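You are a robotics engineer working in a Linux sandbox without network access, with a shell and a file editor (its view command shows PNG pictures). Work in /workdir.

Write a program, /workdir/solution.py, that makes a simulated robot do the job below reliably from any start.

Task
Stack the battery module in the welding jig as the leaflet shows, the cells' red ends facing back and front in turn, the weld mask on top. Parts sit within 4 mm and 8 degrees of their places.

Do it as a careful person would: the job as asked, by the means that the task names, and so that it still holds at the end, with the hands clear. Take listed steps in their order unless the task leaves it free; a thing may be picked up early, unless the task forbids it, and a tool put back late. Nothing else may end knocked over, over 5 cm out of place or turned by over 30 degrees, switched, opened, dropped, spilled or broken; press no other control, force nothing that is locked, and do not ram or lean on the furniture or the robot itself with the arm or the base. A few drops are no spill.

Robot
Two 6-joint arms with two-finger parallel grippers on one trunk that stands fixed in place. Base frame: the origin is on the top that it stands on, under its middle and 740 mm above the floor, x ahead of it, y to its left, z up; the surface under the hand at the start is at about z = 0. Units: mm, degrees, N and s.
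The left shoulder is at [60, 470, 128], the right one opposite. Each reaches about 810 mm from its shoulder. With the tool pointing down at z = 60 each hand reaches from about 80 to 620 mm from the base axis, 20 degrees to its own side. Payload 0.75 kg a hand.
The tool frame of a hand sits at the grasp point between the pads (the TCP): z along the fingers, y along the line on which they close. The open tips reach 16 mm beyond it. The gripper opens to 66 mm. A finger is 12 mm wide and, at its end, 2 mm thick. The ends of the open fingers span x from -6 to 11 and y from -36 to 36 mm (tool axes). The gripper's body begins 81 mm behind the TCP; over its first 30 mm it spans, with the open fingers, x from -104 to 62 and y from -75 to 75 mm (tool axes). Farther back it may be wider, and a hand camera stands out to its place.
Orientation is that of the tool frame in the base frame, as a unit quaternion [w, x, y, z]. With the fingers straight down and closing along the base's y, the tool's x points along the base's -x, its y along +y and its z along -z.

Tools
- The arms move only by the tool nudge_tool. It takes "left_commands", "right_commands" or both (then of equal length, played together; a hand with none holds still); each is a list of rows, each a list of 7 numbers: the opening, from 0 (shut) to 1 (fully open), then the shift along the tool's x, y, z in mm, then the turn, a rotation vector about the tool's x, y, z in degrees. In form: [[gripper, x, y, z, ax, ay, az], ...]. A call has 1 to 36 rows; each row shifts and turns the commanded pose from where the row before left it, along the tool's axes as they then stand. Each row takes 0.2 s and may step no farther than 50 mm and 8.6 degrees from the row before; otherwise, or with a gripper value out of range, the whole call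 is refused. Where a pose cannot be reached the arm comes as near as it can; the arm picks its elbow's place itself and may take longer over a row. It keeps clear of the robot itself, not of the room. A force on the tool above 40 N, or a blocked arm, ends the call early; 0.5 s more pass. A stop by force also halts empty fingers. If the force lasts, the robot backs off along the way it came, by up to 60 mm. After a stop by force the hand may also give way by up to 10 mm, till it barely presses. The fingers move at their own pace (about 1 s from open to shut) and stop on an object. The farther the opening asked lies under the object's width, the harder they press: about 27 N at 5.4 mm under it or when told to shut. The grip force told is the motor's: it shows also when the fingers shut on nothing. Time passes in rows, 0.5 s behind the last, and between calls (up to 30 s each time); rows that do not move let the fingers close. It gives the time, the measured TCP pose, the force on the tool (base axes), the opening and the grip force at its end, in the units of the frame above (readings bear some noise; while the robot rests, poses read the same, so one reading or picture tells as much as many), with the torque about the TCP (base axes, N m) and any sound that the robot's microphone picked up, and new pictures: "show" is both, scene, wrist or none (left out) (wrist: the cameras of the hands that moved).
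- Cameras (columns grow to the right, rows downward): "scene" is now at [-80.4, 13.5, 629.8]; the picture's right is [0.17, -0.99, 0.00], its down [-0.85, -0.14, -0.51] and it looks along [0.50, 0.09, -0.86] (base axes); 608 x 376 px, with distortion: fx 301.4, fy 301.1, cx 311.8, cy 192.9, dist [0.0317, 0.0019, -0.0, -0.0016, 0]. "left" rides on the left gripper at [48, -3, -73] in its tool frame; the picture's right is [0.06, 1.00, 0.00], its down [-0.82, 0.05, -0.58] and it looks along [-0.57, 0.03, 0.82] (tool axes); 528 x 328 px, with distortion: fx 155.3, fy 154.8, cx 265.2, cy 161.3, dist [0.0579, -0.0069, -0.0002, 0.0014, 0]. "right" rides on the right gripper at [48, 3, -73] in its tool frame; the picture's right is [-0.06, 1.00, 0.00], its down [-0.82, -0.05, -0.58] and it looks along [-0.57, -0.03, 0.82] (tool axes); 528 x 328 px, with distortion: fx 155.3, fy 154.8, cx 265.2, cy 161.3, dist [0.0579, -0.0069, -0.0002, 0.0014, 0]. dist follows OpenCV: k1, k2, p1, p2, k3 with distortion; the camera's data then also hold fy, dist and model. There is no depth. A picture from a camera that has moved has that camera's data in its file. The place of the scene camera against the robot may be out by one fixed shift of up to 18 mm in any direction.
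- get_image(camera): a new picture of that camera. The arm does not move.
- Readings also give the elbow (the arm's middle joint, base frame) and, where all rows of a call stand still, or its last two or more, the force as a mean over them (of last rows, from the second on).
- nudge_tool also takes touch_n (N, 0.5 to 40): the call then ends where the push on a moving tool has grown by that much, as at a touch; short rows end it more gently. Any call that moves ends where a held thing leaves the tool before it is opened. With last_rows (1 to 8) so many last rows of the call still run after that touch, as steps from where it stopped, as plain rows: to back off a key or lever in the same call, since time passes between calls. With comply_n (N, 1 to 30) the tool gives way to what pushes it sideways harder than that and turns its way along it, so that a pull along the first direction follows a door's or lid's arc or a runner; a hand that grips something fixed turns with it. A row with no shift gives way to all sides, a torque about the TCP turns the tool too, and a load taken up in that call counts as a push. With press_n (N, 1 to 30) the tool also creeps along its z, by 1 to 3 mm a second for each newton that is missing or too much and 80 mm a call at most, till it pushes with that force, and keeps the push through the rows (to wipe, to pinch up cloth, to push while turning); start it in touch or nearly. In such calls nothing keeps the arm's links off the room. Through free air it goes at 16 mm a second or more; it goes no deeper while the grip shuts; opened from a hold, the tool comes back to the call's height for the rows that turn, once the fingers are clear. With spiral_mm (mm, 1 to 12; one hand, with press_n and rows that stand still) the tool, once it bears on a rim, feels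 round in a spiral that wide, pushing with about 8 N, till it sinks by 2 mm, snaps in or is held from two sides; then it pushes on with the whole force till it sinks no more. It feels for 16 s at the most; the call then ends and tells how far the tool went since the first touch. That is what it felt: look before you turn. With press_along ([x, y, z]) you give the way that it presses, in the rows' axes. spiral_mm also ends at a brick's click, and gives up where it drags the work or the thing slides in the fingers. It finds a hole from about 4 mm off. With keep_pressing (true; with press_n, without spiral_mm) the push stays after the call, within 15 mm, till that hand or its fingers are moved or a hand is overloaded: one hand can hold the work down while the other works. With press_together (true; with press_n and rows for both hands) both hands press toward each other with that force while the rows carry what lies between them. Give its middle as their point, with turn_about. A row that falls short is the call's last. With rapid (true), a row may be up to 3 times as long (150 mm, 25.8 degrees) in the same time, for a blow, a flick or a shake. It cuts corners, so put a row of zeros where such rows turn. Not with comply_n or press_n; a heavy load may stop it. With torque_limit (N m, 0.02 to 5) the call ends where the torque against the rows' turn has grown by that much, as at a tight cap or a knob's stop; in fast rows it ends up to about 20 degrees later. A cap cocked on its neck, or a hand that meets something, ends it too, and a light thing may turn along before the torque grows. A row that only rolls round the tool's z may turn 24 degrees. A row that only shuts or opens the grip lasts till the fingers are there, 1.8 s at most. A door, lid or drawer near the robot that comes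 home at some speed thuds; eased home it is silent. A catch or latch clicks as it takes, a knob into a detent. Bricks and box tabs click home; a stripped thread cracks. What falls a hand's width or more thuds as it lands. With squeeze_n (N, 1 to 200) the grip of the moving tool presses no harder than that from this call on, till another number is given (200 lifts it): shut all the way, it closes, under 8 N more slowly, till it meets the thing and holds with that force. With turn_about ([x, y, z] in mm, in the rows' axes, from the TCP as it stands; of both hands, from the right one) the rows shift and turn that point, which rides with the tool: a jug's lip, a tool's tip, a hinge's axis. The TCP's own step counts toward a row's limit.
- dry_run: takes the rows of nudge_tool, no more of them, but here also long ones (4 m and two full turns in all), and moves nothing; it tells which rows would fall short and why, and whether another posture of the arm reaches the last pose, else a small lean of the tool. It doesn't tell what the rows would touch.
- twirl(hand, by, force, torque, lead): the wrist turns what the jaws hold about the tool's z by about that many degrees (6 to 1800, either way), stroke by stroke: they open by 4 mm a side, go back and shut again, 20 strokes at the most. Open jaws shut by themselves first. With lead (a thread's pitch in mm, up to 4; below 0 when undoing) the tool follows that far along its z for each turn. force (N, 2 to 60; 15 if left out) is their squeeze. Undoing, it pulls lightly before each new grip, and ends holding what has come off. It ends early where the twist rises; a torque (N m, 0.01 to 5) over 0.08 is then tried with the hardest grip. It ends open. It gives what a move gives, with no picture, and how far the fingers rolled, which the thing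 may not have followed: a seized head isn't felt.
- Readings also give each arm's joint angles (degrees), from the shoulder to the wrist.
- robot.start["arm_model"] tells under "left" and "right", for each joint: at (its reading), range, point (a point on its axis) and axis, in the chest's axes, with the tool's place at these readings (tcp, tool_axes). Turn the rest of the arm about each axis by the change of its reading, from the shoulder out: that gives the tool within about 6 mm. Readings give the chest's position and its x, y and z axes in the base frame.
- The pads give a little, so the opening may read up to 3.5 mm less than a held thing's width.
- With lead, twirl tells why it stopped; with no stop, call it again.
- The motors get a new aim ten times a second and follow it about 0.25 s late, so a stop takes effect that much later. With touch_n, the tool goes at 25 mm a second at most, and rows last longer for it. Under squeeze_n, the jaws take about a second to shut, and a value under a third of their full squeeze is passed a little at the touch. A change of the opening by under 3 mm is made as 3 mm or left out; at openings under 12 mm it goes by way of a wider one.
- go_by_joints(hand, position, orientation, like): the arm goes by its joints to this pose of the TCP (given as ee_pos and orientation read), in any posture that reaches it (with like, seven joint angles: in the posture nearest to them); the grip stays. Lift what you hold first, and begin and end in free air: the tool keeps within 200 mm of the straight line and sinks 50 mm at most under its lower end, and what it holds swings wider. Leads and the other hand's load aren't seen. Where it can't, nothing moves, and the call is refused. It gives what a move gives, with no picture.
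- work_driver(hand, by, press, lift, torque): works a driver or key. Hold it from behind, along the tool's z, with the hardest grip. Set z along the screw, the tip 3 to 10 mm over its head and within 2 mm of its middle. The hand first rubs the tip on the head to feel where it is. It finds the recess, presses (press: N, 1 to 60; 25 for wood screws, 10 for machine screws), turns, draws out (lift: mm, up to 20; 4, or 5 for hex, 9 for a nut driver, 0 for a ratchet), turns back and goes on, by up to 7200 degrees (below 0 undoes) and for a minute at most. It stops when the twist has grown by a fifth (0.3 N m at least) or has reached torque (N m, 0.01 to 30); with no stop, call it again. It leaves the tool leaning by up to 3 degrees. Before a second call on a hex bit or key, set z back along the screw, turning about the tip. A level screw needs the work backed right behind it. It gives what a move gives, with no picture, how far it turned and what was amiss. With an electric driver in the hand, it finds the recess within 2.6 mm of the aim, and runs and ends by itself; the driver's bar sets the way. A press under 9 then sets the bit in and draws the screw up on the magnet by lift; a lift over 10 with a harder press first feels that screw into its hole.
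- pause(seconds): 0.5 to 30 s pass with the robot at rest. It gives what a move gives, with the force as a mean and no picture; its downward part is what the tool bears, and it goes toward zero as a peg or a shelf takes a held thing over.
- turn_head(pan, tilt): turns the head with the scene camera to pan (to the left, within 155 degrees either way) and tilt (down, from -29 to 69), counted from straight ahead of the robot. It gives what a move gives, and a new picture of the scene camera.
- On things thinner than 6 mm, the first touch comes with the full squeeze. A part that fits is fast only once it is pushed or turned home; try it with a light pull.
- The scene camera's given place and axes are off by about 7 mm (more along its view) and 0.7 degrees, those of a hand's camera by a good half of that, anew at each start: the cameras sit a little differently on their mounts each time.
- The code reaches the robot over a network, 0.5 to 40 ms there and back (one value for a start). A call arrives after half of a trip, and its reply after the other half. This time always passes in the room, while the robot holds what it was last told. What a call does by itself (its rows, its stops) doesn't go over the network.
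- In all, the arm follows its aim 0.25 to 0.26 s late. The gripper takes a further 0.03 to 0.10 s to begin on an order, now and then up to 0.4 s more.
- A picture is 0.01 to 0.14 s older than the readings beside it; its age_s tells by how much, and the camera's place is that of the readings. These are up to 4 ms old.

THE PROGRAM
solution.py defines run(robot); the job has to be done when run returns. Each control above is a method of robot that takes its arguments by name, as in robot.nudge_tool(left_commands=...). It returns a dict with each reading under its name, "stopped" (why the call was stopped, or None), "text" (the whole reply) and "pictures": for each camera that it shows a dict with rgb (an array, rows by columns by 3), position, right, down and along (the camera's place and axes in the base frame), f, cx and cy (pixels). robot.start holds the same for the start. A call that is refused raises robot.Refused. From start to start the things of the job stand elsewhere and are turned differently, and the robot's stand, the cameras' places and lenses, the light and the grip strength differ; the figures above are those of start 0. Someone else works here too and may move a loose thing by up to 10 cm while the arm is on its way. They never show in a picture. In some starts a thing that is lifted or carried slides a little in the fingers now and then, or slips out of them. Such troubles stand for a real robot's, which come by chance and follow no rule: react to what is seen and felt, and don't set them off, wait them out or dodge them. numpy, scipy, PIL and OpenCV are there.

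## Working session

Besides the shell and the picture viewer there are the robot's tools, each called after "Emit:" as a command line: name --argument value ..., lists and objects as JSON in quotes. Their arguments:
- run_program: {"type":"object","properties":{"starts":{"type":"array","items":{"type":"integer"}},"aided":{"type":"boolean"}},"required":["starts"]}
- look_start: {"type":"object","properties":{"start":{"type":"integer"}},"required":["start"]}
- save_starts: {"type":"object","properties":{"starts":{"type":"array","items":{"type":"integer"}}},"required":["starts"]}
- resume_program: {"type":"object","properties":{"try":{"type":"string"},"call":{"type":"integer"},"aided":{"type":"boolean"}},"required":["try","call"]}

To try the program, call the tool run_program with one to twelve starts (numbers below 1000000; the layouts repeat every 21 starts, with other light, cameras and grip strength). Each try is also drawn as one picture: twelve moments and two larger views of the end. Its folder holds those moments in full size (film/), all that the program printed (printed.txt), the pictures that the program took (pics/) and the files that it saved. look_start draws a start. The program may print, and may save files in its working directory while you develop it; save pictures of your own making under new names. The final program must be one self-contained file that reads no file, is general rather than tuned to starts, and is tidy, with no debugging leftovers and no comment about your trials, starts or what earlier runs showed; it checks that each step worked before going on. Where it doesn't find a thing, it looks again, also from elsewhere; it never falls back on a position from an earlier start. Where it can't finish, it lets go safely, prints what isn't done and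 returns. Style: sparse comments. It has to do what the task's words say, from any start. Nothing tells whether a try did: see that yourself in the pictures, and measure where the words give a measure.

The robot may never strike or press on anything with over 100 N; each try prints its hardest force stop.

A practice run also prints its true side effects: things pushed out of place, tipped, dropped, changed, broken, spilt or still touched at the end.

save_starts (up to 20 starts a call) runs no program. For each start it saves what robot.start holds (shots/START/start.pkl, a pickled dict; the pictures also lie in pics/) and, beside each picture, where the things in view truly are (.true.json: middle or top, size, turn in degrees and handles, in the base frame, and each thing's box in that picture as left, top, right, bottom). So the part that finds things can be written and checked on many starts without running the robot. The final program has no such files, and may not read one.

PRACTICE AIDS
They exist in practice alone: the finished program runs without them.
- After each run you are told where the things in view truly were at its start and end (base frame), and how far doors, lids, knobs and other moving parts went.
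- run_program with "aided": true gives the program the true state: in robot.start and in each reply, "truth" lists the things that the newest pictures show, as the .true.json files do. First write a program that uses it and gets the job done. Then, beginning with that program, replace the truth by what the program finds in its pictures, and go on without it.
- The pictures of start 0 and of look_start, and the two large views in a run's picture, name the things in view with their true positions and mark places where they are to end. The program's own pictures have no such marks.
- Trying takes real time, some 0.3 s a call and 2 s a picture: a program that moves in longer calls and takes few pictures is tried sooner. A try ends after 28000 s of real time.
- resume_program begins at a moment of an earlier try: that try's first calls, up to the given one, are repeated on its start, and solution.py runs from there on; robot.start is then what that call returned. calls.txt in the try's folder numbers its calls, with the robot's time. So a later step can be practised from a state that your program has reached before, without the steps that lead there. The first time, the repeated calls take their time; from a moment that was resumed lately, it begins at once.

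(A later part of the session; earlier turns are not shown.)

```bash
cd /workdir; head -c 28000 src/i_job.py
```

```text
# ---------------------------------------------------------------- the job

class Place:
    """Where a part is to be put: its pose in the base, and the rims it passes on the way down.

    A rim is its height over the seat and the edges of the part's underside that may be tipped in first."""

    def __init__(self, base, T, rims=()):
        self.base, self.T, self.rims = base, T, rims
        self.height = rims[0][0] if rims else 0


class Setting:
    """Putting down the part that an arm holds."""

    def __init__(self, job, arm, place, turn):
        self.job, self.world, self.arm, self.thing, self.place = job, job.world, arm, arm.held, place
        self.turn = pose(R=place.T[:3, :3]) @ pose(yaw=turn)

    def seat(self):
        return self.job.seat(self.place) @ pose(R=self.place.T[:3, :3].T)

    def tool(self, height=0, motion=np.eye(4)):
        return self.seat() @ raised(motion, height) @ self.turn @ inv(self.world.belief[self.thing])

    def point(self, edge=(0, 0, 0)):
        return apply(self.world.belief[self.thing] @ inv(self.turn), edge)

    def height(self):
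        return (inv(self.seat()) @ self.world.where(self.thing))[2, 3]

    def highest(self):
        """How far the highest corner of the underside is over its seat."""
        foot = self.thing.shape.foot
        return (apply(inv(self.seat()) @ self.world.where(self.thing), foot) - apply(self.turn, foot))[:, 2].max()

    def look(self):
        views = [self.arm.look()]
        if self.place.base:
            self.world.see(views[0], self.place.base, .35)
        # The hand's own camera sees a plate edge-on.
        if self.thing.kind == 'plate' and self.place.base is self.job.jig and self.height() > 40:
            views[:0] = self.job.side_views(self.arm, apply(self.seat(), [0, 0, 135]))
        self.job.check_held(self.arm, views, exact=bool(self.place.base))

    def come_over(self):
        """Brings the part level over its place; again, if it has swung in the fingers on the way."""
        for _ in range(3):
            heights = self.place.height + np.arange(42 if self.thing.kind == 'plate' else 22 + self.thing.shape.foot.max() // 8, 8, -4)
            height = next((h for h in heights if self.arm.joints_for(self.tool(h + 4)) is not None), heights[-1])
            self.job.go(self.arm, self.tool(height))
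            self.look()
            if tilt_of(self.world.where(self.thing) @ inv(self.seat() @ self.turn)) < 7:
                return

    def hover(self, height):
        self.arm.move(self.tool(height), 8)
        self.arm.touching = False
        self.look()

    def peck(self, rim, shift):
        """Hovers just over the rim and dips."""
        for _ in range(2):
            ready = self.arm.settle(self.tool(rim + 2.5, pose(shift)), self.point(), across=.55, turn=.7, tries=6)
            if ready:
                break
        note('  peck', ready, self.arm.miss(self.tool(rim + 2.5), self.point()))  #dev
        self.arm.plunge(self.height() - rim + 6, self.point())

    def tip_in(self, rim, edge):
        """Dips one edge in, slides it against its wall, and rights the part on the way down."""
        edge = np.array(edge, float)
        way = edge / norm(edge)

        def tool(tilt, offset, depth):
            R = rot(np.cross([0, 0, 1], way) * tilt * np.degrees(2 / norm(edge)))
            return self.tool(rim - depth, pose(edge + offset * way, R) @ pose(-edge))

        path = [tool(*step) for step in ((1, -3, -3), (1, -3, 2), (1, 2.5, 2.2), (.6, 2.5, 5), (0, 2, 10), (0, 0, 14))]
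        if any(self.arm.joints_for(T, self.arm.q) is None for T in path):
            return self.peck(rim, (0, 0, 0))
        self.arm.move(path[0], 6)
        self.arm.settle(path[0], self.point(edge), across=1.5, height=2, turn=1.5, tries=3)
        self.arm.settle(path[1], self.point(edge), across=1.5, height=.8, turn=1.5, tries=3)
        note('  tipped', self.arm.miss(path[1], self.point(edge)))  #dev
        self.arm.travel(self.arm.line(path[1], path[2]), 3)
        self.arm.touching = True
        note('  slid', self.arm.miss(path[1], self.point(edge)))  #dev
        self.arm.travel([q for a, b in zip(path[2:], path[3:]) for q in self.arm.line(a, b)], 4)

    def enter(self, rim, edges):
        shifts = [(0, 0, 0)] * 3 + [(0, .7, 0), (0, -.7, 0), (.7, 0, 0), (-.7, 0, 0), (0, 1.3, 0), (0, -1.3, 0), (0, 0, 0)]
        for attempt, shift in enumerate(shifts):
            self.hover(rim + 6)
            if edges and attempt % 3 < 2:
                self.tip_in(rim, edges[attempt % len(edges)])
            else:
                self.peck(rim, shift)
            if self.height() < rim - 2:
                self.look()
            note('entry', rim, attempt, self.height() - rim, self.highest() - rim, self.arm.miss(self.tool(self.height()), self.point()))  #dev
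            if self.highest() < rim - 1.5:
                return
        raise Trouble(f'the {self.thing.kind} does not go in')

    def sink(self):
        """Goes down to the seat by stages, and gives up where the part catches."""
        for _ in range(6):
            if self.height() > 12:
                goal = max(self.height() - 18, 4)
                self.arm.move(self.tool(goal), 6)
                miss = self.arm.miss(self.tool(goal), self.point())
                note('  sink', goal, miss)  #dev
                if miss[2] < -11 or norm(miss[:2]) > 7:
                    return False
        for attempt, shift in enumerate(((0, 0, 0), (0, 0, 0), (0, 2, 0), (0, -2, 0), (2, 0, 0), (-2, 0, 0))):
            if attempt:
                self.arm.move(self.tool(self.height() + 2), 4)
            self.arm.move(self.tool(-3 - min(attempt, 2), pose(shift)), 4)
            self.arm.touching = True
            self.look()
            note('seat', self.height(), self.highest(), self.arm.miss(self.tool(), self.point()))  #dev
            if self.highest() < (min(2.4 + .4 * attempt, 3.6) if self.place.base else 4.5 + attempt):
                return True
        return False

    def lower(self):
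        for _ in range(3):
            for rim, edges in self.place.rims:
                self.enter(rim, edges)
            if self.sink():
                return self.arm.relax()
        raise Trouble(f'the {self.thing.kind} does not go down')


class Job(Rig):

    # ---- planning

    def seat(self, place):
        return self.belief[place.base] @ place.T if place.base else place.T

    def access(self, arm, tool, rise, width, room, up=UP):
        """The cost of coming straight down to a pose of the tool."""
        if abs(tool[:3, 1] @ up) > .4 or tool[2, 2] > .1:
            return np.inf
        balls, q, cost, cramped = hand_balls(width), None, 0.0, False
        for T in (raised(tool, height, up) for height in (0, rise / 2, rise)):
            gap = room.clearance(T, balls)
            q = arm.joints_for(T, q) if gap >= 1.5 else None
            if q is None or q[2] < 20:
                return np.inf
            margin = np.minimum(q - arm.chain.low, arm.chain.high - q).min()
            cost = max(cost, max(0, 42 - q[2]) ** 2 / 60 + max(0, 8 - margin) / 2 + max(0, 5 - gap))
            cramped = cramped or self.cramped(arm, q)
        return cost + (self.squeeze(arm, tool, rise) if cramped else 0)

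    @staticmethod
    def depth(thing, hold, up=UP):
        """How far the fingertips reach down a thing, with the tool at the pose `hold` in its frame."""
        return ((thing.shape.corners - apply(hold, TIPS)) @ up).max()

    def takes(self, thing, start, skew=False):
        """Ways to take a thing at the pose `start`: cost, arm and grip."""
        fallen, ways = not upright(start), []
        room = Room(self.world, [thing], [(thing.shape, start)] if fallen else [])
        for grip, arm in itertools.product((g for g in thing.shape.grips if (bool(g.skew), g.rescue) == (skew, fallen)), self.arms):
            if skew and sum(way[0] < grip.cost + 8 for way in ways) > 4:
                break
            tool, up, own_up = grip.way_in(start)
            if up[2] > .6:
                cost = grip.cost + fallen * (tilt_of(tool @ pose(R=DOWN)) / 30) ** 2 + 4 * thing.tried.count((arm, grip))
                cost += self.access(arm, tool, self.depth(thing, grip.T, own_up) + grip.rise, grip.gap, room, up)
                ways += [(cost + norm(start[:2, 3] - arm.shoulder[:2]) / 100, arm, grip)] * int(cost < np.inf)
        return sorted(ways, key=lambda way: way[0])

    def plan(self, thing, takes, place):
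        """The best of these ways to carry a thing to a place: cost, thing, arm, grip, and the turn of one that has no front."""
        room, best = Room(self.world, [thing]), (np.inf,)
        for cost, arm, grip in takes:
            if cost > best[0] or grip.rescue and place.base and (thing.kind != 'plate' or grip.lean > 20):
                continue
            for turn in range(0, 360, thing.shape.period):
                tool = self.seat(place) @ pose(yaw=turn) @ grip.T
                total = cost + self.access(arm, tool, place.height + 18, grip.release, room)
                if total < best[0]:
                    best = total, thing, arm, grip, turn
        return best

    def stops(self, thing, anywhere=False):
        """Places where one hand may leave a thing for the other, the best first."""
        world = self.world
        if thing.kind == 'plate':
            taken = [self.belief[t][1, 3] for t in world.known() if t.base is self.jig and t is not thing]
            free = sorted((y for y in SLOTS if all(abs(y - other) > 10 for other in taken)), key=lambda y: abs(y + self.belief[self.jig][1, 3]))
            yield from (Place(self.jig, pose([0, y, FLOOR]), [(WALL_TOP - FLOOR, ())]) for y in free)
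            if not anywhere:
                return
        room, balls = Room(world, [thing]), shape_balls(thing.shape)
        spots = [(x, y) for x in range(60, 441, 20) for y in range(-160, 161, 20)]
        spots.sort(key=lambda p: np.hypot(p[0] - 60, abs(p[1]) + 470))
        fallen = thing.holder.grip.rescue if thing.holder else not upright(world.where(thing))
        rests = thing.shape.rests[:3 if fallen else 1]
        for rest, (margin, stride) in itertools.product(rests, ((40, 1), (20, 3))):
            poses = (pose([x, y, 0], yaw=yaw) @ rest for x, y in spots[::stride] for yaw in range(0, thing.shape.period if upright(rest) else 360, 45))
            yield from itertools.islice((Place(None, T) for T in poses if room.clearance(T, balls, floor=False) >= margin), 80)

    def leads_on(self, thing, stop, place):
        """Whether a thing left at a stop can go on well: to its place, or if it lies there, towards standing up."""
        start = self.seat(stop)
        ways = self.takes(thing, start)
        return self.plan(thing, ways, place)[0] < 13 if upright(start) else any(grip.lean < tilt_of(start) - 35 for _, _, grip in ways)

    def pushes(self, thing):
        """Ways to push a thing with a fingertip to where a hand can take it: arm, opening, the tool's first pose, and its shift."""
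        T, room, crowd = self.world.where(thing), Room(self.world, [thing]), Room(self.world)
        body, hands = shape_balls(thing.shape, T), {opening: hand_balls(opening) for opening in (12, OPEN)}
        middle, top = body[:, :3].mean(0) * [1, 1, 0], body[:, 2].max()

        def tools(heading, distance):
            turn = pose(middle, yaw=heading)
            along, beside, z = apply(inv(turn), body[:, :3]).T
            slants = [(roll, -lean, 0) for lean in (0, 20, 40) for roll in (0, 22, -22)]
            fingers = itertools.product((.4, .6, .8), slants, range(0, 360, 45), ((12, 0), (OPEN, 1), (OPEN, -1)), (4, 8))
            for share, slant, yaw, (opening, side), back in fingers:
                rear = along[(z > share * top) & (abs(beside) < 10)].min(initial=0)
                tool = turn @ pose([rear - back, 0, share * top], rot([0, 0, yaw]) @ rot(slant) @ DOWN)
                tool, shift = tool @ pose(-TIPS - [0, side * opening / 2, 0]), (distance + back) * turn[:3, 0]
                stages = [(crowd, tool), (room, pose(shift) @ tool), (room, pose(shift / 2) @ tool)]
                if all(r.clearance(at, hands[opening]) > 2 for r, at in stages):
                    yield from ((arm, opening, tool, shift) for arm in self.arms
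                                if all(self.access(arm, at, top + 15, opening, r) < 14 for r, at in stages[:2]))

        for distance, heading in itertools.product((30, 60, 100, 150, 210), range(0, 360, 15)):
            path = [pose(s * rot([0, 0, heading])[:, 0]) for s in np.linspace(0, distance, 6)]
            gaps = [room.clearance(shift, body, floor=False) for shift in path]
            if min(gaps) > min(gaps[0], 5) - 1 and gaps[-1] > 12 and self.takes(thing, thing.shape.toppled(path[-1] @ T)):
                yield from tools(heading, distance)

    # ---- handling

    def sight(self, arm, thing, doubt, wide=None, need=None):
        """A hand's picture that shows a thing where it is expected."""
        world, view = self.world, arm.look()
        if not thing.base or world.see(view, thing.base, .28) or thing.base is self.jig:
            if world.see_either(view, thing, spread(doubt), spread(wide)) if wide else world.see(view, thing, need, spread(doubt)):
                return view
        raise Missing(thing)

    def check_held(self, arm, views, exact=True):
        """Makes sure that the fingers still have their thing, and sees how it sits in them."""
        if arm.width < arm.grip.least:
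            raise Trouble(f'the {arm.held.kind} slipped out')
        if not self.world.see_held(views, arm.held) and exact and arm.held.kind not in LINKS:
            raise Trouble(f'the {arm.held.kind} sits askew in the fingers')

    def pick(self, arm, thing, grip):
        note('carry', thing.kind, arm.hand, untwist(self.world.where(thing)), 'lean', grip.lean, grip.thick, grip.skew, grip.rescue)  #dev
        world = self.world
        _, up, own_up = grip.way_in(world.where(thing))
        depth = self.depth(thing, grip.T, own_up)
        loose = np.array([1, 1, 1, .5, .5, .5] if grip.rescue else [1, 1, .2, .05, .05, 1])

        def tool(height=0):
            return raised(grip.way_in(world.where(thing))[0], height, up)

        thing.tried.append((arm, grip))
        arm.opening = grip.gap
        self.go(arm, tool(depth + grip.rise))
        self.sight(arm, thing, 1.5 * loose, None if thing.base or grip.rescue else [6, 6, .3, .1, .1, 7])
        arm.move(tool(depth + 8))
        view = self.sight(arm, thing, .3 * loose, need=thing.shape.need - .12)
        if not grip.rescue and world.mistaken(view, thing):
            raise Trouble(f'the {thing.kind} lies otherwise than it seemed')
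        arm.settle(tool(depth + 5), across=1.2, height=2.5, turn=1.2)
        arm.move(tool(1), 8)
        arm.settle(tool(), across=.9, height=.9, turn=.8)
        note('grip miss', arm.miss(tool(), TIPS))  #dev
        thing.handled = True
        arm.set_opening(0)
        note('width', arm.width)  #dev
        if not grip.least < arm.width < grip.thick + 2 + grip.skew / 4:
            raise Trouble(f'the fingers did not get the {thing.kind}')
        rims = [(thing.base.shape.top - thing.base.shape.holds[2], ())] if thing.base and thing.base.shape.holds else ()
        home = thing.place or Place(thing.base, self.belief[thing] if grip.rescue else flat(self.belief[thing]), rims)
        miss = untwist(inv(PADS) @ inv(arm.tool()) @ world.where(thing) @ grip.approach @ PADS) * [1, 0, 1, 0, 1, 0]
        held = PADS @ twist(miss) @ inv(PADS) @ inv(grip.T)
        self.belief.set(thing, held, spread([1, .2, .8, .5 + grip.skew / 5, 1.5, .6 + grip.skew / 3], inv(held) @ PADS))
        thing.holder, thing.base, arm.held, arm.grip = arm, None, thing, grip
        thing.haunts = [home]
        if not home.base and foot_gap(apply(home.T, shape_balls(thing.shape)[:, :3])).min() < 5:
            self.draw_out(arm)
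            home.T = flat(world.where(thing) @ inv(home.T), 0) @ home.T
        arm.rise(min(35, depth + grip.rise))
        self.check_held(arm, [arm.look()])
        left = self.depth(thing, inv(self.belief[thing]), own_up)
        note('depth', depth, left)  #dev
        if left < .5 * depth:
            raise Trouble(f'the {thing.kind} hangs too low in the fingers')

    def draw_out(self, arm):
        """Draws a part out from under the foot of an arm, just clear of the table."""
        room, load = Room(self.world, [self.world.stand]), shape_balls(arm.held.shape, self.belief[arm.held])
        X = apply(arm.tool(), load[:, :3])
        start, ways = raised(arm.tool(), np.clip(24 - X[foot_gap(X) < max(foot_gap(X).min(), 0) + 5, 2].max(), 0, 10)), []
        for heading, distance, yaw in itertools.product(range(0, 360, 20), range(10, 101, 10), (0, -12, 12)):
            shift = distance * rot([0, 0, heading])[:, 0]
            path = [pose(start[:3, 3] + s * shift, rot([0, 0, s * yaw]) @ start[:3, :3]) for s in (.25, .5, .75, 1)]
            gaps = [foot_gap(apply(T, load[:, :3])).min() for T in (start, *path)]
            if gaps[-1] > 12 and min(gaps) > gaps[0] - 1:
                toll = sum(max(0, 12 - room.clearance(T, load, floor=False)) ** 2 for T in path)
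                ways.append((distance + 2 * abs(yaw) + toll, path[-1]))
        for _, goal in sorted(ways, key=lambda way: way[0]):
            if self.access(arm, goal, 35, arm.width, Room(self.world)) < 14:
                note('  draw', _, goal[:3, 3] - arm.tool()[:3, 3], yaw_of(goal @ inv(start)))  #dev
                arm.move(start, 4)
                return arm.travel(arm.line(start, goal), 6)

    def shove(self, thing):
        """Pushes a thing that no hand can take out into the open, and leaves it to be looked for afresh."""
        for arm, opening, tool, shift in itertools.islice(self.pushes(thing), 1):
            note('shove', thing.kind, arm.hand, opening, untwist(tool), shift)  #dev
            beside, rise = inv(self.world.where(thing)) @ tool, shape_balls(thing.shape, self.world.where(thing))[:, 2].max() + 15
            arm.opening, thing.handled = opening, True
            self.go(arm, raised(tool, rise))
            self.world.see(arm.look(), thing, doubt=spread([1.5, 1.5, 1.5, .7, .7, .7]))
            tool = pose((self.world.where(thing) @ beside)[:3, 3], tool[:3, :3])
            arm.settle(raised(tool, rise - 8), across=1.2, height=2.5, turn=1.5)
            for goal in (tool, pose(shift) @ tool, pose(shift - 5 * unit(shift)) @ tool):
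                arm.move(goal, 5)
            self.back_off(arm)
        thing.lost, thing.haunts = True, []

    def put(self, arm, place, turn=0):
        thing, setting = arm.held, Setting(self, arm, place, turn)
        note('put', thing.kind, bool(place.base), untwist(place.T))  #dev
        thing.haunts = [place, *thing.haunts[-1:]]
        setting.come_over()
        setting.lower()
        arm.set_opening(arm.grip.release)
        thing.holder, arm.held, thing.place = None, None, place
        sigmas = [.8, .8, 1.2, .7, .7, 1] if place.base else [2, 2, .5, .2, .2, 2 + arm.grip.skew / 3]
        self.world.locate(thing, place.T @ pose(yaw=turn), sigmas, place.base)
        arm.rise(self.depth(thing, arm.grip.T, self.belief[thing][2, :3]) + 20)
        # What has been righted, or seems not to sit, is looked at afresh.
        thing.lost = arm.grip.rescue and not place.base
        if not thing.lost:
            self.sight(arm, thing, [0] * 6, [2, 2, 4, 3, 3, 3])
            thing.lost = place.base is self.jig and not self.sits(thing, place)
        note('placed', thing.kind, untwist(inv(place.T @ pose(yaw=turn)) @ self.belief[thing]))  #dev

    def sits(self, thing, place):
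        miss = untwist(inv(self.seat(place)) @ self.world.where(thing))
        return norm(miss[:3]) < 3 and np.hypot(norm(miss[3:5]), wrap(miss[5], thing.shape.period)) < 5

    def bring(self, things, place):
        """Carries one of the things to the place, or, where no hand can do so well, to a stop on the way."""
        world = self.world
        takes = {t: self.takes(t, world.where(t)) for t in things}
        direct = min((self.plan(t, takes[t], place) for t in things), key=lambda plan: plan[0])
        for thing in sorted(things, key=lambda t: takes[t][0][0] if takes[t] else np.inf) if direct[0] > 14 else ():
            ways = takes[thing]
            if not ways or ways[0][0] > 13:
                ways = sorted(ways + self.takes(thing, world.where(thing), skew=True), key=lambda way: way[0])
            ways = [way for way in ways if way[0] < ways[0][0] + 10][:40]
            for stop in self.stops(thing) if ways else ():
                first = self.plan(thing, ways, stop)
                if first[0] < min(direct[0], ways[0][0] + 10) and self.leads_on(thing, stop, place):
                    _, _, arm, grip, _ = first
                    self.pick(arm, thing, grip)
                    self.set_down(arm, [stop], lambda other: self.leads_on(thing, other, place))
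                    return thing.tried.clear()
        if direct[0] == np.inf:
            for thing in (t for t in things if not t.base):
                self.shove(thing)
            raise Trouble(f'no hand can bring the {things[0].kind} to its place')
        _, thing, arm, grip, turn = direct
        self.pick(arm, thing, grip)
        self.put(arm, place, turn)

    def set_down(self, arm, places, suits=lambda place: True, anywhere=False):
        """Puts what an arm holds in one of these places, or at another stop."""
        thing, room, tries = arm.held, Room(self.world), 0
        for place, turn in itertools.product([*places, *self.stops(thing, anywhere)], range(0, 360, thing.shape.period)):
            if tries > (2 if place.base else 5):
                continue
            if self.access(arm, Setting(self, arm, place, turn).tool(), place.height + 22, arm.grip.release, room) < 14 and suits(place):
                try:
                    return self.put(arm, place, turn)
                except Trouble:
                    tries += 1
                    self.back_off(arm)
                    if not arm.held:
                        raise
        raise Trouble(f'the {thing.kind} cannot be put down')

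    def unload(self, arm, anywhere=False):
        """Puts what an arm holds back where it was, or elsewhere."""
        try:
            if arm.held:
                self.set_down(arm, [] if arm.grip.rescue else arm.held.haunts[-1:], anywhere=anywhere)
        except Trouble:
            if not arm.held or arm.held.kind == 'plate' and not anywhere:
                raise
            self.shed(arm)

    def shed(self, arm):
        """Lets go of a load that cannot be held level, after lowering it so that the table turns it back."""
        thing, room = arm.held, Room(self.world)
        swing = rotvec((self.belief[thing] @ arm.grip.T)[:3, :3])[1]
        height = 25 + thing.shape.foot.max() * abs(np.sin(swing * RAD))
        for stop in self.stops(thing, anywhere=True):
            tool = stop.T @ inv(swung(-swing) @ self.belief[thing])
            if not stop.base and self.access(arm, tool, height, arm.grip.release, room) < 14:
                note('shed', thing.kind, swing, untwist(stop.T))  #dev
                self.go(arm, raised(tool, height))
                with contextlib.suppress(Trouble):
                    arm.move(raised(tool, -2), 5)
                arm.relax()
                arm.set_opening(arm.grip.release)
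                self.lose(arm)
                return self.back_off(arm)
        raise Trouble(f'the {thing.kind} cannot be put down')

    def lose(self, arm):
        thing, T = arm.held, self.world.where(arm.held)
        thing.holder = arm.held = thing.place = None
        self.world.locate(thing, T, ROUGH)
        thing.lost = True

    def back_off(self, arm):
        """Lifts a hand straight up, till it and its load are clear."""
        arm.relax()
        if arm.held and arm.width < arm.grip.least:
            self.lose(arm)
        if not arm.held and arm.opening == 0:
            arm.set_opening(min(OPEN, arm.width + 10))
        balls = hand_balls(max(arm.width, arm.opening))
        if arm.held:
            balls = np.concatenate([balls, shape_balls(arm.held.shape, self.belief[arm.held])])
        for _ in range(8):
            if Room(self.world).clearance(arm.tool(), balls) > 12 or arm.rise(20) < 10:
                break

    def recover(self, trouble):
        for arm in self.arms:
            if not arm.parked:
                self.back_off(arm)
            self.unload(arm)
        if isinstance(trouble, Missing):
            thing, base = trouble.thing, trouble.thing.base
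            if base and base.shape.holds:
                view = self.close_view(self.world.where(base)[:3, 3], (240, 280, 320))
                if not (view and self.world.see(view, base, doubt=spread([3, 3, 0, 0, 0, 2]))):
                    thing = base
            if base and thing is not base:
                thing.haunts.insert(0, thing.place or Place(base, self.belief[thing]))
            thing.lost = True

    def refind(self, thing):
        """Looks for a lost thing in the places where it may have settled, then everywhere."""
        world, last = self.world, self.world.where(thing)[:3, 3]
        for place in (p for p in thing.haunts if (p.base or p is thing.place) and norm(self.seat(p)[:2, 3] - last[:2]) < 60):
            view = self.close_view(apply(self.seat(place), [0, 0, thing.shape.top]), (150, 180, 210, 250))
            if view:
                if place.base:
                    world.see(view, place.base, .35)
                world.locate(thing, place.T, [3, 3, 3, 2, 2, 3], place.base)
                thing.lost, thing.place = not world.see(view, thing), place
                if not thing.lost:
                    return
        thing.haunts, thing.place = [], None
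        self.search([thing], last if last.any() else None)

    def fill(self, kind, place):
        world, failures, pending = self.world, 0, None
        for _ in range(18):
            try:
                if pending:
                    self.recover(pending)
                    pending = None
                wanted = [t for t in world.things if t.kind == kind and not t.done]
                for thing in world.things:
                    if thing.lost and (thing.shape.holds and any(t.base is thing for t in wanted) or thing in wanted and thing.haunts):
                        self.refind(thing)
                if not any(t in world.known() for t in wanted):
                    self.refind(wanted[0])
                things = [t for t in wanted if t in world.known()]
                if not things:
                    raise Trouble(f'no {kind} was found')
                there = [t for t in things if t.place is place]
                if there and self.sits(there[0], place):
                    there[0].done = True
                    return
                self.bring(there or things, place)
            except Trouble as trouble:
                note('TROUBLE', trouble)  #dev
                failures, pending = failures + 1, trouble
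                if failures > 8:
                    raise
        raise Trouble(f'the {kind} does not sit right')

    def steps(self):
        def at(x, y, z, rims, yaw=0):
            return Place(self.jig, pose([x, y, z], yaw=yaw), rims)

        def cell(k):
            top = (108, [(0, np.sign(BAYS[k]) * 14, 0)]) if k in (0, 5) else (102, [(0, 14, 0), (0, -14, 0)])
            return at(0, BAYS[k], FLOOR, [top, (WALL_TOP - FLOOR, [(28, 0, 0), (-28, 0, 0)])], 180 * (k % 2))

        def link(x, y):
            return at(x, y, FLOOR + 113.2, [(6.8, ())])

        side = np.sign(self.belief[next(t for t in self.world.things if t.kind == 'rack')][1, 3])
        return [*(('plate', at(0, y, FLOOR, [(WALL_TOP - FLOOR, ())])) for y in SLOTS * -side),
                *(('cell', cell(k)) for k in (0, 2, 4
```

```bash
cd /workdir; tail -c +27900 src/i_job.py; cat src/h_rig.py
```

```text
LL_TOP - FLOOR, ())])) for y in SLOTS * -side),
                *(('cell', cell(k)) for k in (0, 2, 4, 1, 3, 5)),
                ('carrier', at(0, 0, FLOOR + 108.6, [(39.4, ())])),
                *(('link', link(STUD_X, y)) for y in SLOTS[::2]),
                *(('link', link(-STUD_X, y)) for y in SLOTS[1::2]),
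                ('black link', link(-STUD_X, 3 * PITCH)), ('red link', link(-STUD_X, -3 * PITCH)),
                ('mask', at(0, 0, FLOOR + 115.2, [(16.4, ())]))]

    def work(self):
        self.survey()
        self.todo = self.steps()
        self.finish()

    def finish(self):
        while self.todo:
            checkpoint(self)  #dev
            self.fill(*self.todo[0])
            self.todo.pop(0)

    def withdraw(self):
        """Leaves both hands empty and clear."""
        for arm in self.arms:
            for step in (self.back_off, lambda arm: self.unload(arm, anywhere=True), self.back_off, self.park):
                try:
                    if not arm.parked:
                        step(arm)
                except Trouble as trouble:
                    print(f'While withdrawing, {trouble}.')


def run(robot):
    job = Job(robot)
    try:
        job.work()
    except Trouble as trouble:
        left = ', '.join(kind for kind, _ in job.todo) or 'all parts'
        print(f'Stopped because {trouble}. Not placed: {left}.')
    job.withdraw()


# ---------------------------------------------------------------- moving about and finding things

class Rig:
    """The robot in its surroundings."""

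    def __init__(self, robot):
        self.robot = robot
        self.world = World(robot)
        self.belief, self.arms = self.world.belief, self.world.arms
        self.body, self.tested = Room(self.world), {}
        self.jig, self.todo = None, []

    def cramped(self, arm, q):
        return q[2] > 136 or self.body.clearance(arm.chain.fk(q), WIDE_HAND, floor=False) < 35

    def barred(self, arm, joints):
        """Which of these joint positions the robot would refuse as too near its own body."""
        return arm.refused(joints) if any(self.cramped(arm, q) for q in joints) else np.zeros(len(joints), bool)

    def squeeze(self, arm, tool, rise):
        """The cost of how near the robot's own body is on the way down to a pose of the tool."""
        key = (arm.hand, *np.round(tool[:3, 3] / 3), *np.round(tool[:3, :2].ravel() * 20), rise // 3)
        if key not in self.tested:
            self.clear_for(arm)
            way = min((np.r_[body - tool[:2, 3], 0] for body in (0, arm.shoulder[:2])), key=norm)
            joints = [arm.joints_for(pose(nearer * way / norm(way)) @ raised(tool, h)) for nearer in (2, 8) for h in (rise, rise / 2, 0)]
            joints = list(itertools.takewhile(lambda q: q is not None, joints))
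            free = np.argmax([*arm.refused(joints), True]) if joints else 0
            self.tested[key] = 1 if free == 6 else 6 if free >= 3 else np.inf
        return self.tested[key]

    def clearance(self, arm):
        """The least gap round a hand and its load, as a function of the tool's pose."""
        room = Room(self.world)
        if not arm.held:
            balls = hand_balls(max(arm.width, arm.opening))
            return lambda T: room.clearance(T, balls)
        load = shape_balls(arm.held.shape, self.belief[arm.held])
        balls = np.concatenate([hand_balls(arm.width), load])
        return lambda T: min(room.clearance(T, balls), foot_gap(apply(T, load[:, :3])).min())

    def drive(self, arm, T):
        goal = arm.joints_for(T)
        if goal is None:
            raise Trouble('a pose is out of reach')

        def wary(joints):
            """Between its ends, a route should still be free with the elbow folded a little more."""
            away = np.minimum(*(np.abs(joints - end).max(1) for end in (arm.q, goal)))
            return self.barred(arm, joints + np.outer(np.minimum(away / 5, 3), np.eye(6)[2]))

        way = route(arm, goal, self.clearance(arm), wary) or route(arm, goal, self.clearance(arm), lambda joints: self.barred(arm, joints))
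        if not way:
            raise Trouble('there is no clear way')
        arm.travel(way)

    def park(self, arm):
        if not arm.parked:
            self.drive(arm, pose([330, arm.shoulder[1], 320], rot([0, -10, 0]) @ DOWN))
            arm.parked = True

    def clear_for(self, arm):
        for other in self.arms:
            if other is not arm:
                self.park(other)

    def go(self, arm, T):
        self.clear_for(arm)
        arm.parked = False
        self.drive(arm, T)

    def vantage(self, arm, point, heading, slant, distances, margin=35):
        """A pose in free air from which the hand's camera sees the point, or None."""
        clearance, turn = self.clearance(arm), rot([0, 0, heading])
        for distance in distances:
            for lean in (slant - 10, slant - 20, slant):
                T = pose(point + turn @ rot([0, -slant, 0]) @ [0, 0, distance], turn @ rot([0, -lean, 0]) @ DOWN)
                T = T @ pose(-MOUNT[arm.hand][:3, 3])
                q = arm.joints_for(T)
                if q is not None and q[2] > 25 and clearance(T) > margin and not self.cramped(arm, q):
                    return T

    def side_views(self, arm, point):
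        """The other hand's picture along the jig of what this hand holds, if it has room for one."""
        other = next(a for a in self.arms if a is not arm)
        if other.parked:
            headings = yaw_of(self.belief[self.jig]) - np.sign(other.shoulder[1]) * np.array([82, 70])
            poses = [T for T in (self.vantage(other, point, heading, 54, (320, 350)) for heading in headings) if T is not None]
            if not poses:
                return []
            other.parked, other.opening = False, OPEN
            self.drive(other, poses[0])
        view, balls = other.look(), hand_balls(arm.width)
        for part in (balls[balls[:, 3] == 0], balls[balls[:, 3] > 0]):
            cv2.fillConvexPoly(view.hidden, cv2.convexHull(np.round(view.pixels(apply(arm.tool(), part[:, :3]))).astype(np.int32)), 1)
        return [view] if self.world.see(view, self.jig, .3) else []

    def overview(self, pan=0.0, tilt=58.0):
        for arm in self.arms:
            with contextlib.suppress(Trouble):
                self.park(arm)
        view = self.world.head.look(pan, tilt)
        if self.jig:
            self.world.see(view, self.jig, .25)
        return view

    def close_view(self, point, distances, unlike=()):
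        """A hand's picture of a point on the table, from another side than the views `unlike`, or None."""
        around = apply(pose(point), [(x, y, 3) for x in (-20, 20) for y in (-20, 20)])
        ways = []
        for arm in (a for a in self.arms if not a.held):
            way = point[:2] - arm.shoulder[:2]
            for turn in (0, 45, -45, 90, -90, 140, -140):
                for slant in (0, -15, 15, 30, 45):
                    T = self.vantage(arm, point, np.degrees(np.arctan2(way[1], way[0])) + turn, slant, distances, 25)
                    if T is not None:
                        eye = apply(T, MOUNT[arm.hand][:3, 3])
                        hidden = sum(blocked(apply(inv(B), eye), apply(inv(B), around), t.shape.boxes).sum()
                                     for t in self.world.known() for B in [self.world.where(t)])
                        alike = sum(max(0, .8 - norm(unit(eye - point) - unit(view.T[:3, 3] - point))) for view in unlike)
                        ways.append((norm(eye - point) + 60 * hidden + 500 * alike + abs(turn) / 6 + abs(slant) / 2 + norm(way) / 20, arm, T))
                if ways and min(w[0] for w in ways) < distances[0] + 45:
                    break
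        for _, arm, T in sorted(ways, key=lambda w: w[0])[:3]:
            with contextlib.suppress(Trouble):
                self.go(arm, T)
                return arm.look()

    def landmark(self, kind, xs, ys, sigmas):
        """Finds a thing by its outline with the head, from any of these rough places; returns it and the picture."""
        for pan, tilt in ((0, 58), (10, 50), (-10, 66), (-10, 45)):
            view = self.overview(pan, tilt)
            guesses = [inv(view.T) @ pose([x, y, 0]) for x in xs for y in ys]
            fit = hunt(view, SHAPES[kind], guesses, spread([13, 13, 4, .5, .5, sigmas[5]]))
            note(kind, fit.score, fit.seen, untwist(view.T @ fit.T))  #dev
            if fit and fit.score > .33:
                thing = self.world.add(kind, flat(view.T @ fit.T, 0), sigmas)
                self.world.see(view, thing, .25)
                return thing, view
        raise Trouble(f'the {kind} was not found')

    def survey(self):
        world = self.world
        for arm in self.arms:
            world.see_fingers(arm.view(self.robot.start['pictures'][arm.hand]))
        across = range(-120, 121, 60)
        self.jig, _ = self.landmark('jig', range(140, 321, 60), across, [15, 15, .3, .05, .05, 2.5])
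        self.landmark('leaflet', range(380, 621, 60), across, [15, 15, 2, .3, .3, 3])
        table, view = self.landmark('table', range(560, 861, 60), across, [15, 15, 2, .2, .2, 1.5])
        x, y = self.belief[table][:2, 3]
        world.area = (-60, x - 25, y - TABLE_HALF + 22, y + TABLE_HALF - 22)
        for kind in ('tray', 'rack', 'carrier', 'mask'):
            thing = world.add(kind)
            if thing.shape.holds:
                part, spots, z = thing.shape.holds
                for x, y in spots:
                    world.add(part, pose([x, y, z]), [1.2, 1.2, .5, .7, .7, 1.5], thing)
            score, T = sweep(view, thing.shape.marks, world.area, range(0, thing.shape.period, 4))[0]
            note('sweep', kind, score, untwist(T))  #dev
            if score > .25:
                world.locate(thing, T, ROUGH)
                world.see(view, thing, .3)
        for kind in ('link',) * 4 + LINKS:
            world.add(kind)
        for arm in self.arms:
            self.calibrate(arm)
        with contextlib.suppress(Trouble):
            self.search([t for t in world.things if t.lost and t.kind not in LINKS])
            self.search([t for t in world.things if t.lost], limit=3)

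    def calibrate(self, arm):
        """Learns the errors of an arm's joints from views of the jig."""
        side, seen = np.sign(arm.shoulder[1]), 0
        for heading, slant in ((-80, 38), (-140, 28), (-60, 12), (0, 35), (60, 5)):
            point = apply(self.belief[self.jig], [0, side * 50, 50])
            T = self.vantage(arm, point, side * heading, slant, (250, 280, 310))
            with contextlib.suppress(Trouble):
                if T is not None:
                    self.go(arm, T)
                    seen += self.world.see(arm.look(), self.jig)
        note('offsets', arm.hand, seen, self.belief[arm.offset], untwist(self.belief[self.jig]))  #dev
        if not seen:
            raise Trouble(f'the {arm.hand} hand does not see the jig')

    def views(self, near):
        """Pictures to search in: of the place `near`, from the head, then from the hands all over the table."""
        if near is not None:
            yield self.close_view(np.r_[near[:2], 0], (240, 280))
        yield self.overview()
        jig = self.belief[self.jig][:2, 3]
        behind = [self.world.where(t)[:2, 3] * (1 + 130 / norm(self.world.where(t)[:2, 3])) for t in self.world.known() if t.shape.holds]
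        for point in [jig + [125, 70], jig + [125, -70], *behind, *((x, y) for y in (-480, -240, 0, 240, 480) for x in (520, 300, 80))]:
            if Room(self.world).clearance(pose([*point, 10]), np.zeros((1, 4)), floor=False) > 0:
                yield self.close_view(np.r_[point, 0], (230, 270, 320))
        yield self.overview(15, 50)
        yield self.overview(-15, 50)

    def search(self, things, near=None, limit=None):
        """Looks till these things are all known."""
        world, tried = self.world, []
        views = itertools.islice(self.views(near), limit)
        while any(t.lost for t in things):
            view = next(views, False)
            if view is False:
                return
            kinds = {t.kind: t for t in things if t.lost and view}
            leads = [(score, kind, T) for kind, t in kinds.items() for score, T in world.leads(view, t, count=7 if kind == 'link' else 2)]
            note('leads', *(f'{k} {s:.2f} {T[:2, 3]}' for s, k, T in leads if s > .1))  #dev
            for score, kind, T in sorted(leads, key=lambda lead: -lead[0]):
                thing = next((t for t in things if t.lost and t.kind == kind), None)
                taken = [world.where(t)[:2, 3] for t in world.known() if t.kind in LINKS] + [p for k, p in tried if k == kind]
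                if thing and score > .22 and all(norm(T[:2, 3] - p) > 25 for p in taken):
                    tried.append((kind, T[:2, 3]))
                    (self.examine if thing.shape.skin and (thing.handled or not thing.shape.marks) else self.inspect)(thing, T)

    def inspect(self, thing, T):
        """Follows up a lead to a flat thing with close views."""
        views = []
        for _ in range(1 + thing.handled):
            view = self.close_view(T[:3, 3], (150, 180, 210, 250) if thing.kind in LINKS else (220, 250, 280, 320), views)
            leads = [lead for score, lead in self.world.leads(view, thing, square(T[:3, 3], 40), 2) if score > .15] if view else ()
            if not leads or any(self.world.confirm(view, thing, lead) for lead in leads):
                return
            views.append(view)

    def examine(self, thing, T):
        """Follows up a lead to a part that may lie in any way, with views from three sides."""
        world, shape, views = self.world, thing.shape, []

        def tumble(views):
            return world.tumble(views, thing, square(apply(T, shape.middle), shape.foot.max() + 80))

        def evidence(T):
            world.locate(thing, T, np.zeros(6))
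            self.belief.loosen(thing, spread([3] * 6, pose(shape.middle)))
            return np.array([world.match(view, thing)[1].evidence() for view in views])

        for _ in range(3):
            view = self.close_view(apply(T, shape.middle), (220, 250, 280, 320), views)
            if view:
                views.append(view)
                score, T = tumble(views)
            if not views or score < .15:
                return
        poses = [T, *(tumble(views[k:] + views[:k])[1] for k in range(1, len(views)))]
        poses += [T @ pose(yaw=180) for T in poses if shape.period == 360]
        each = evidence(max(poses, key=lambda T: evidence(T).sum()))
        thing.lost = (each > 10).sum() < 2 or not [k for k in np.argsort(-each) if world.see(views[k], thing)]
        note('  tumble', score, each, thing.lost, apply(self.belief[thing], thing.shape.middle), self.belief[thing][2, :3])  #dev
        T, lying = self.belief[thing], shape.toppled(self.belief[thing])
        if not thing.lost and np.abs(apply(T, shape.corners) - apply(lying, shape.corners)).max() < 4.5:
            world.lay(thing, lying)
```

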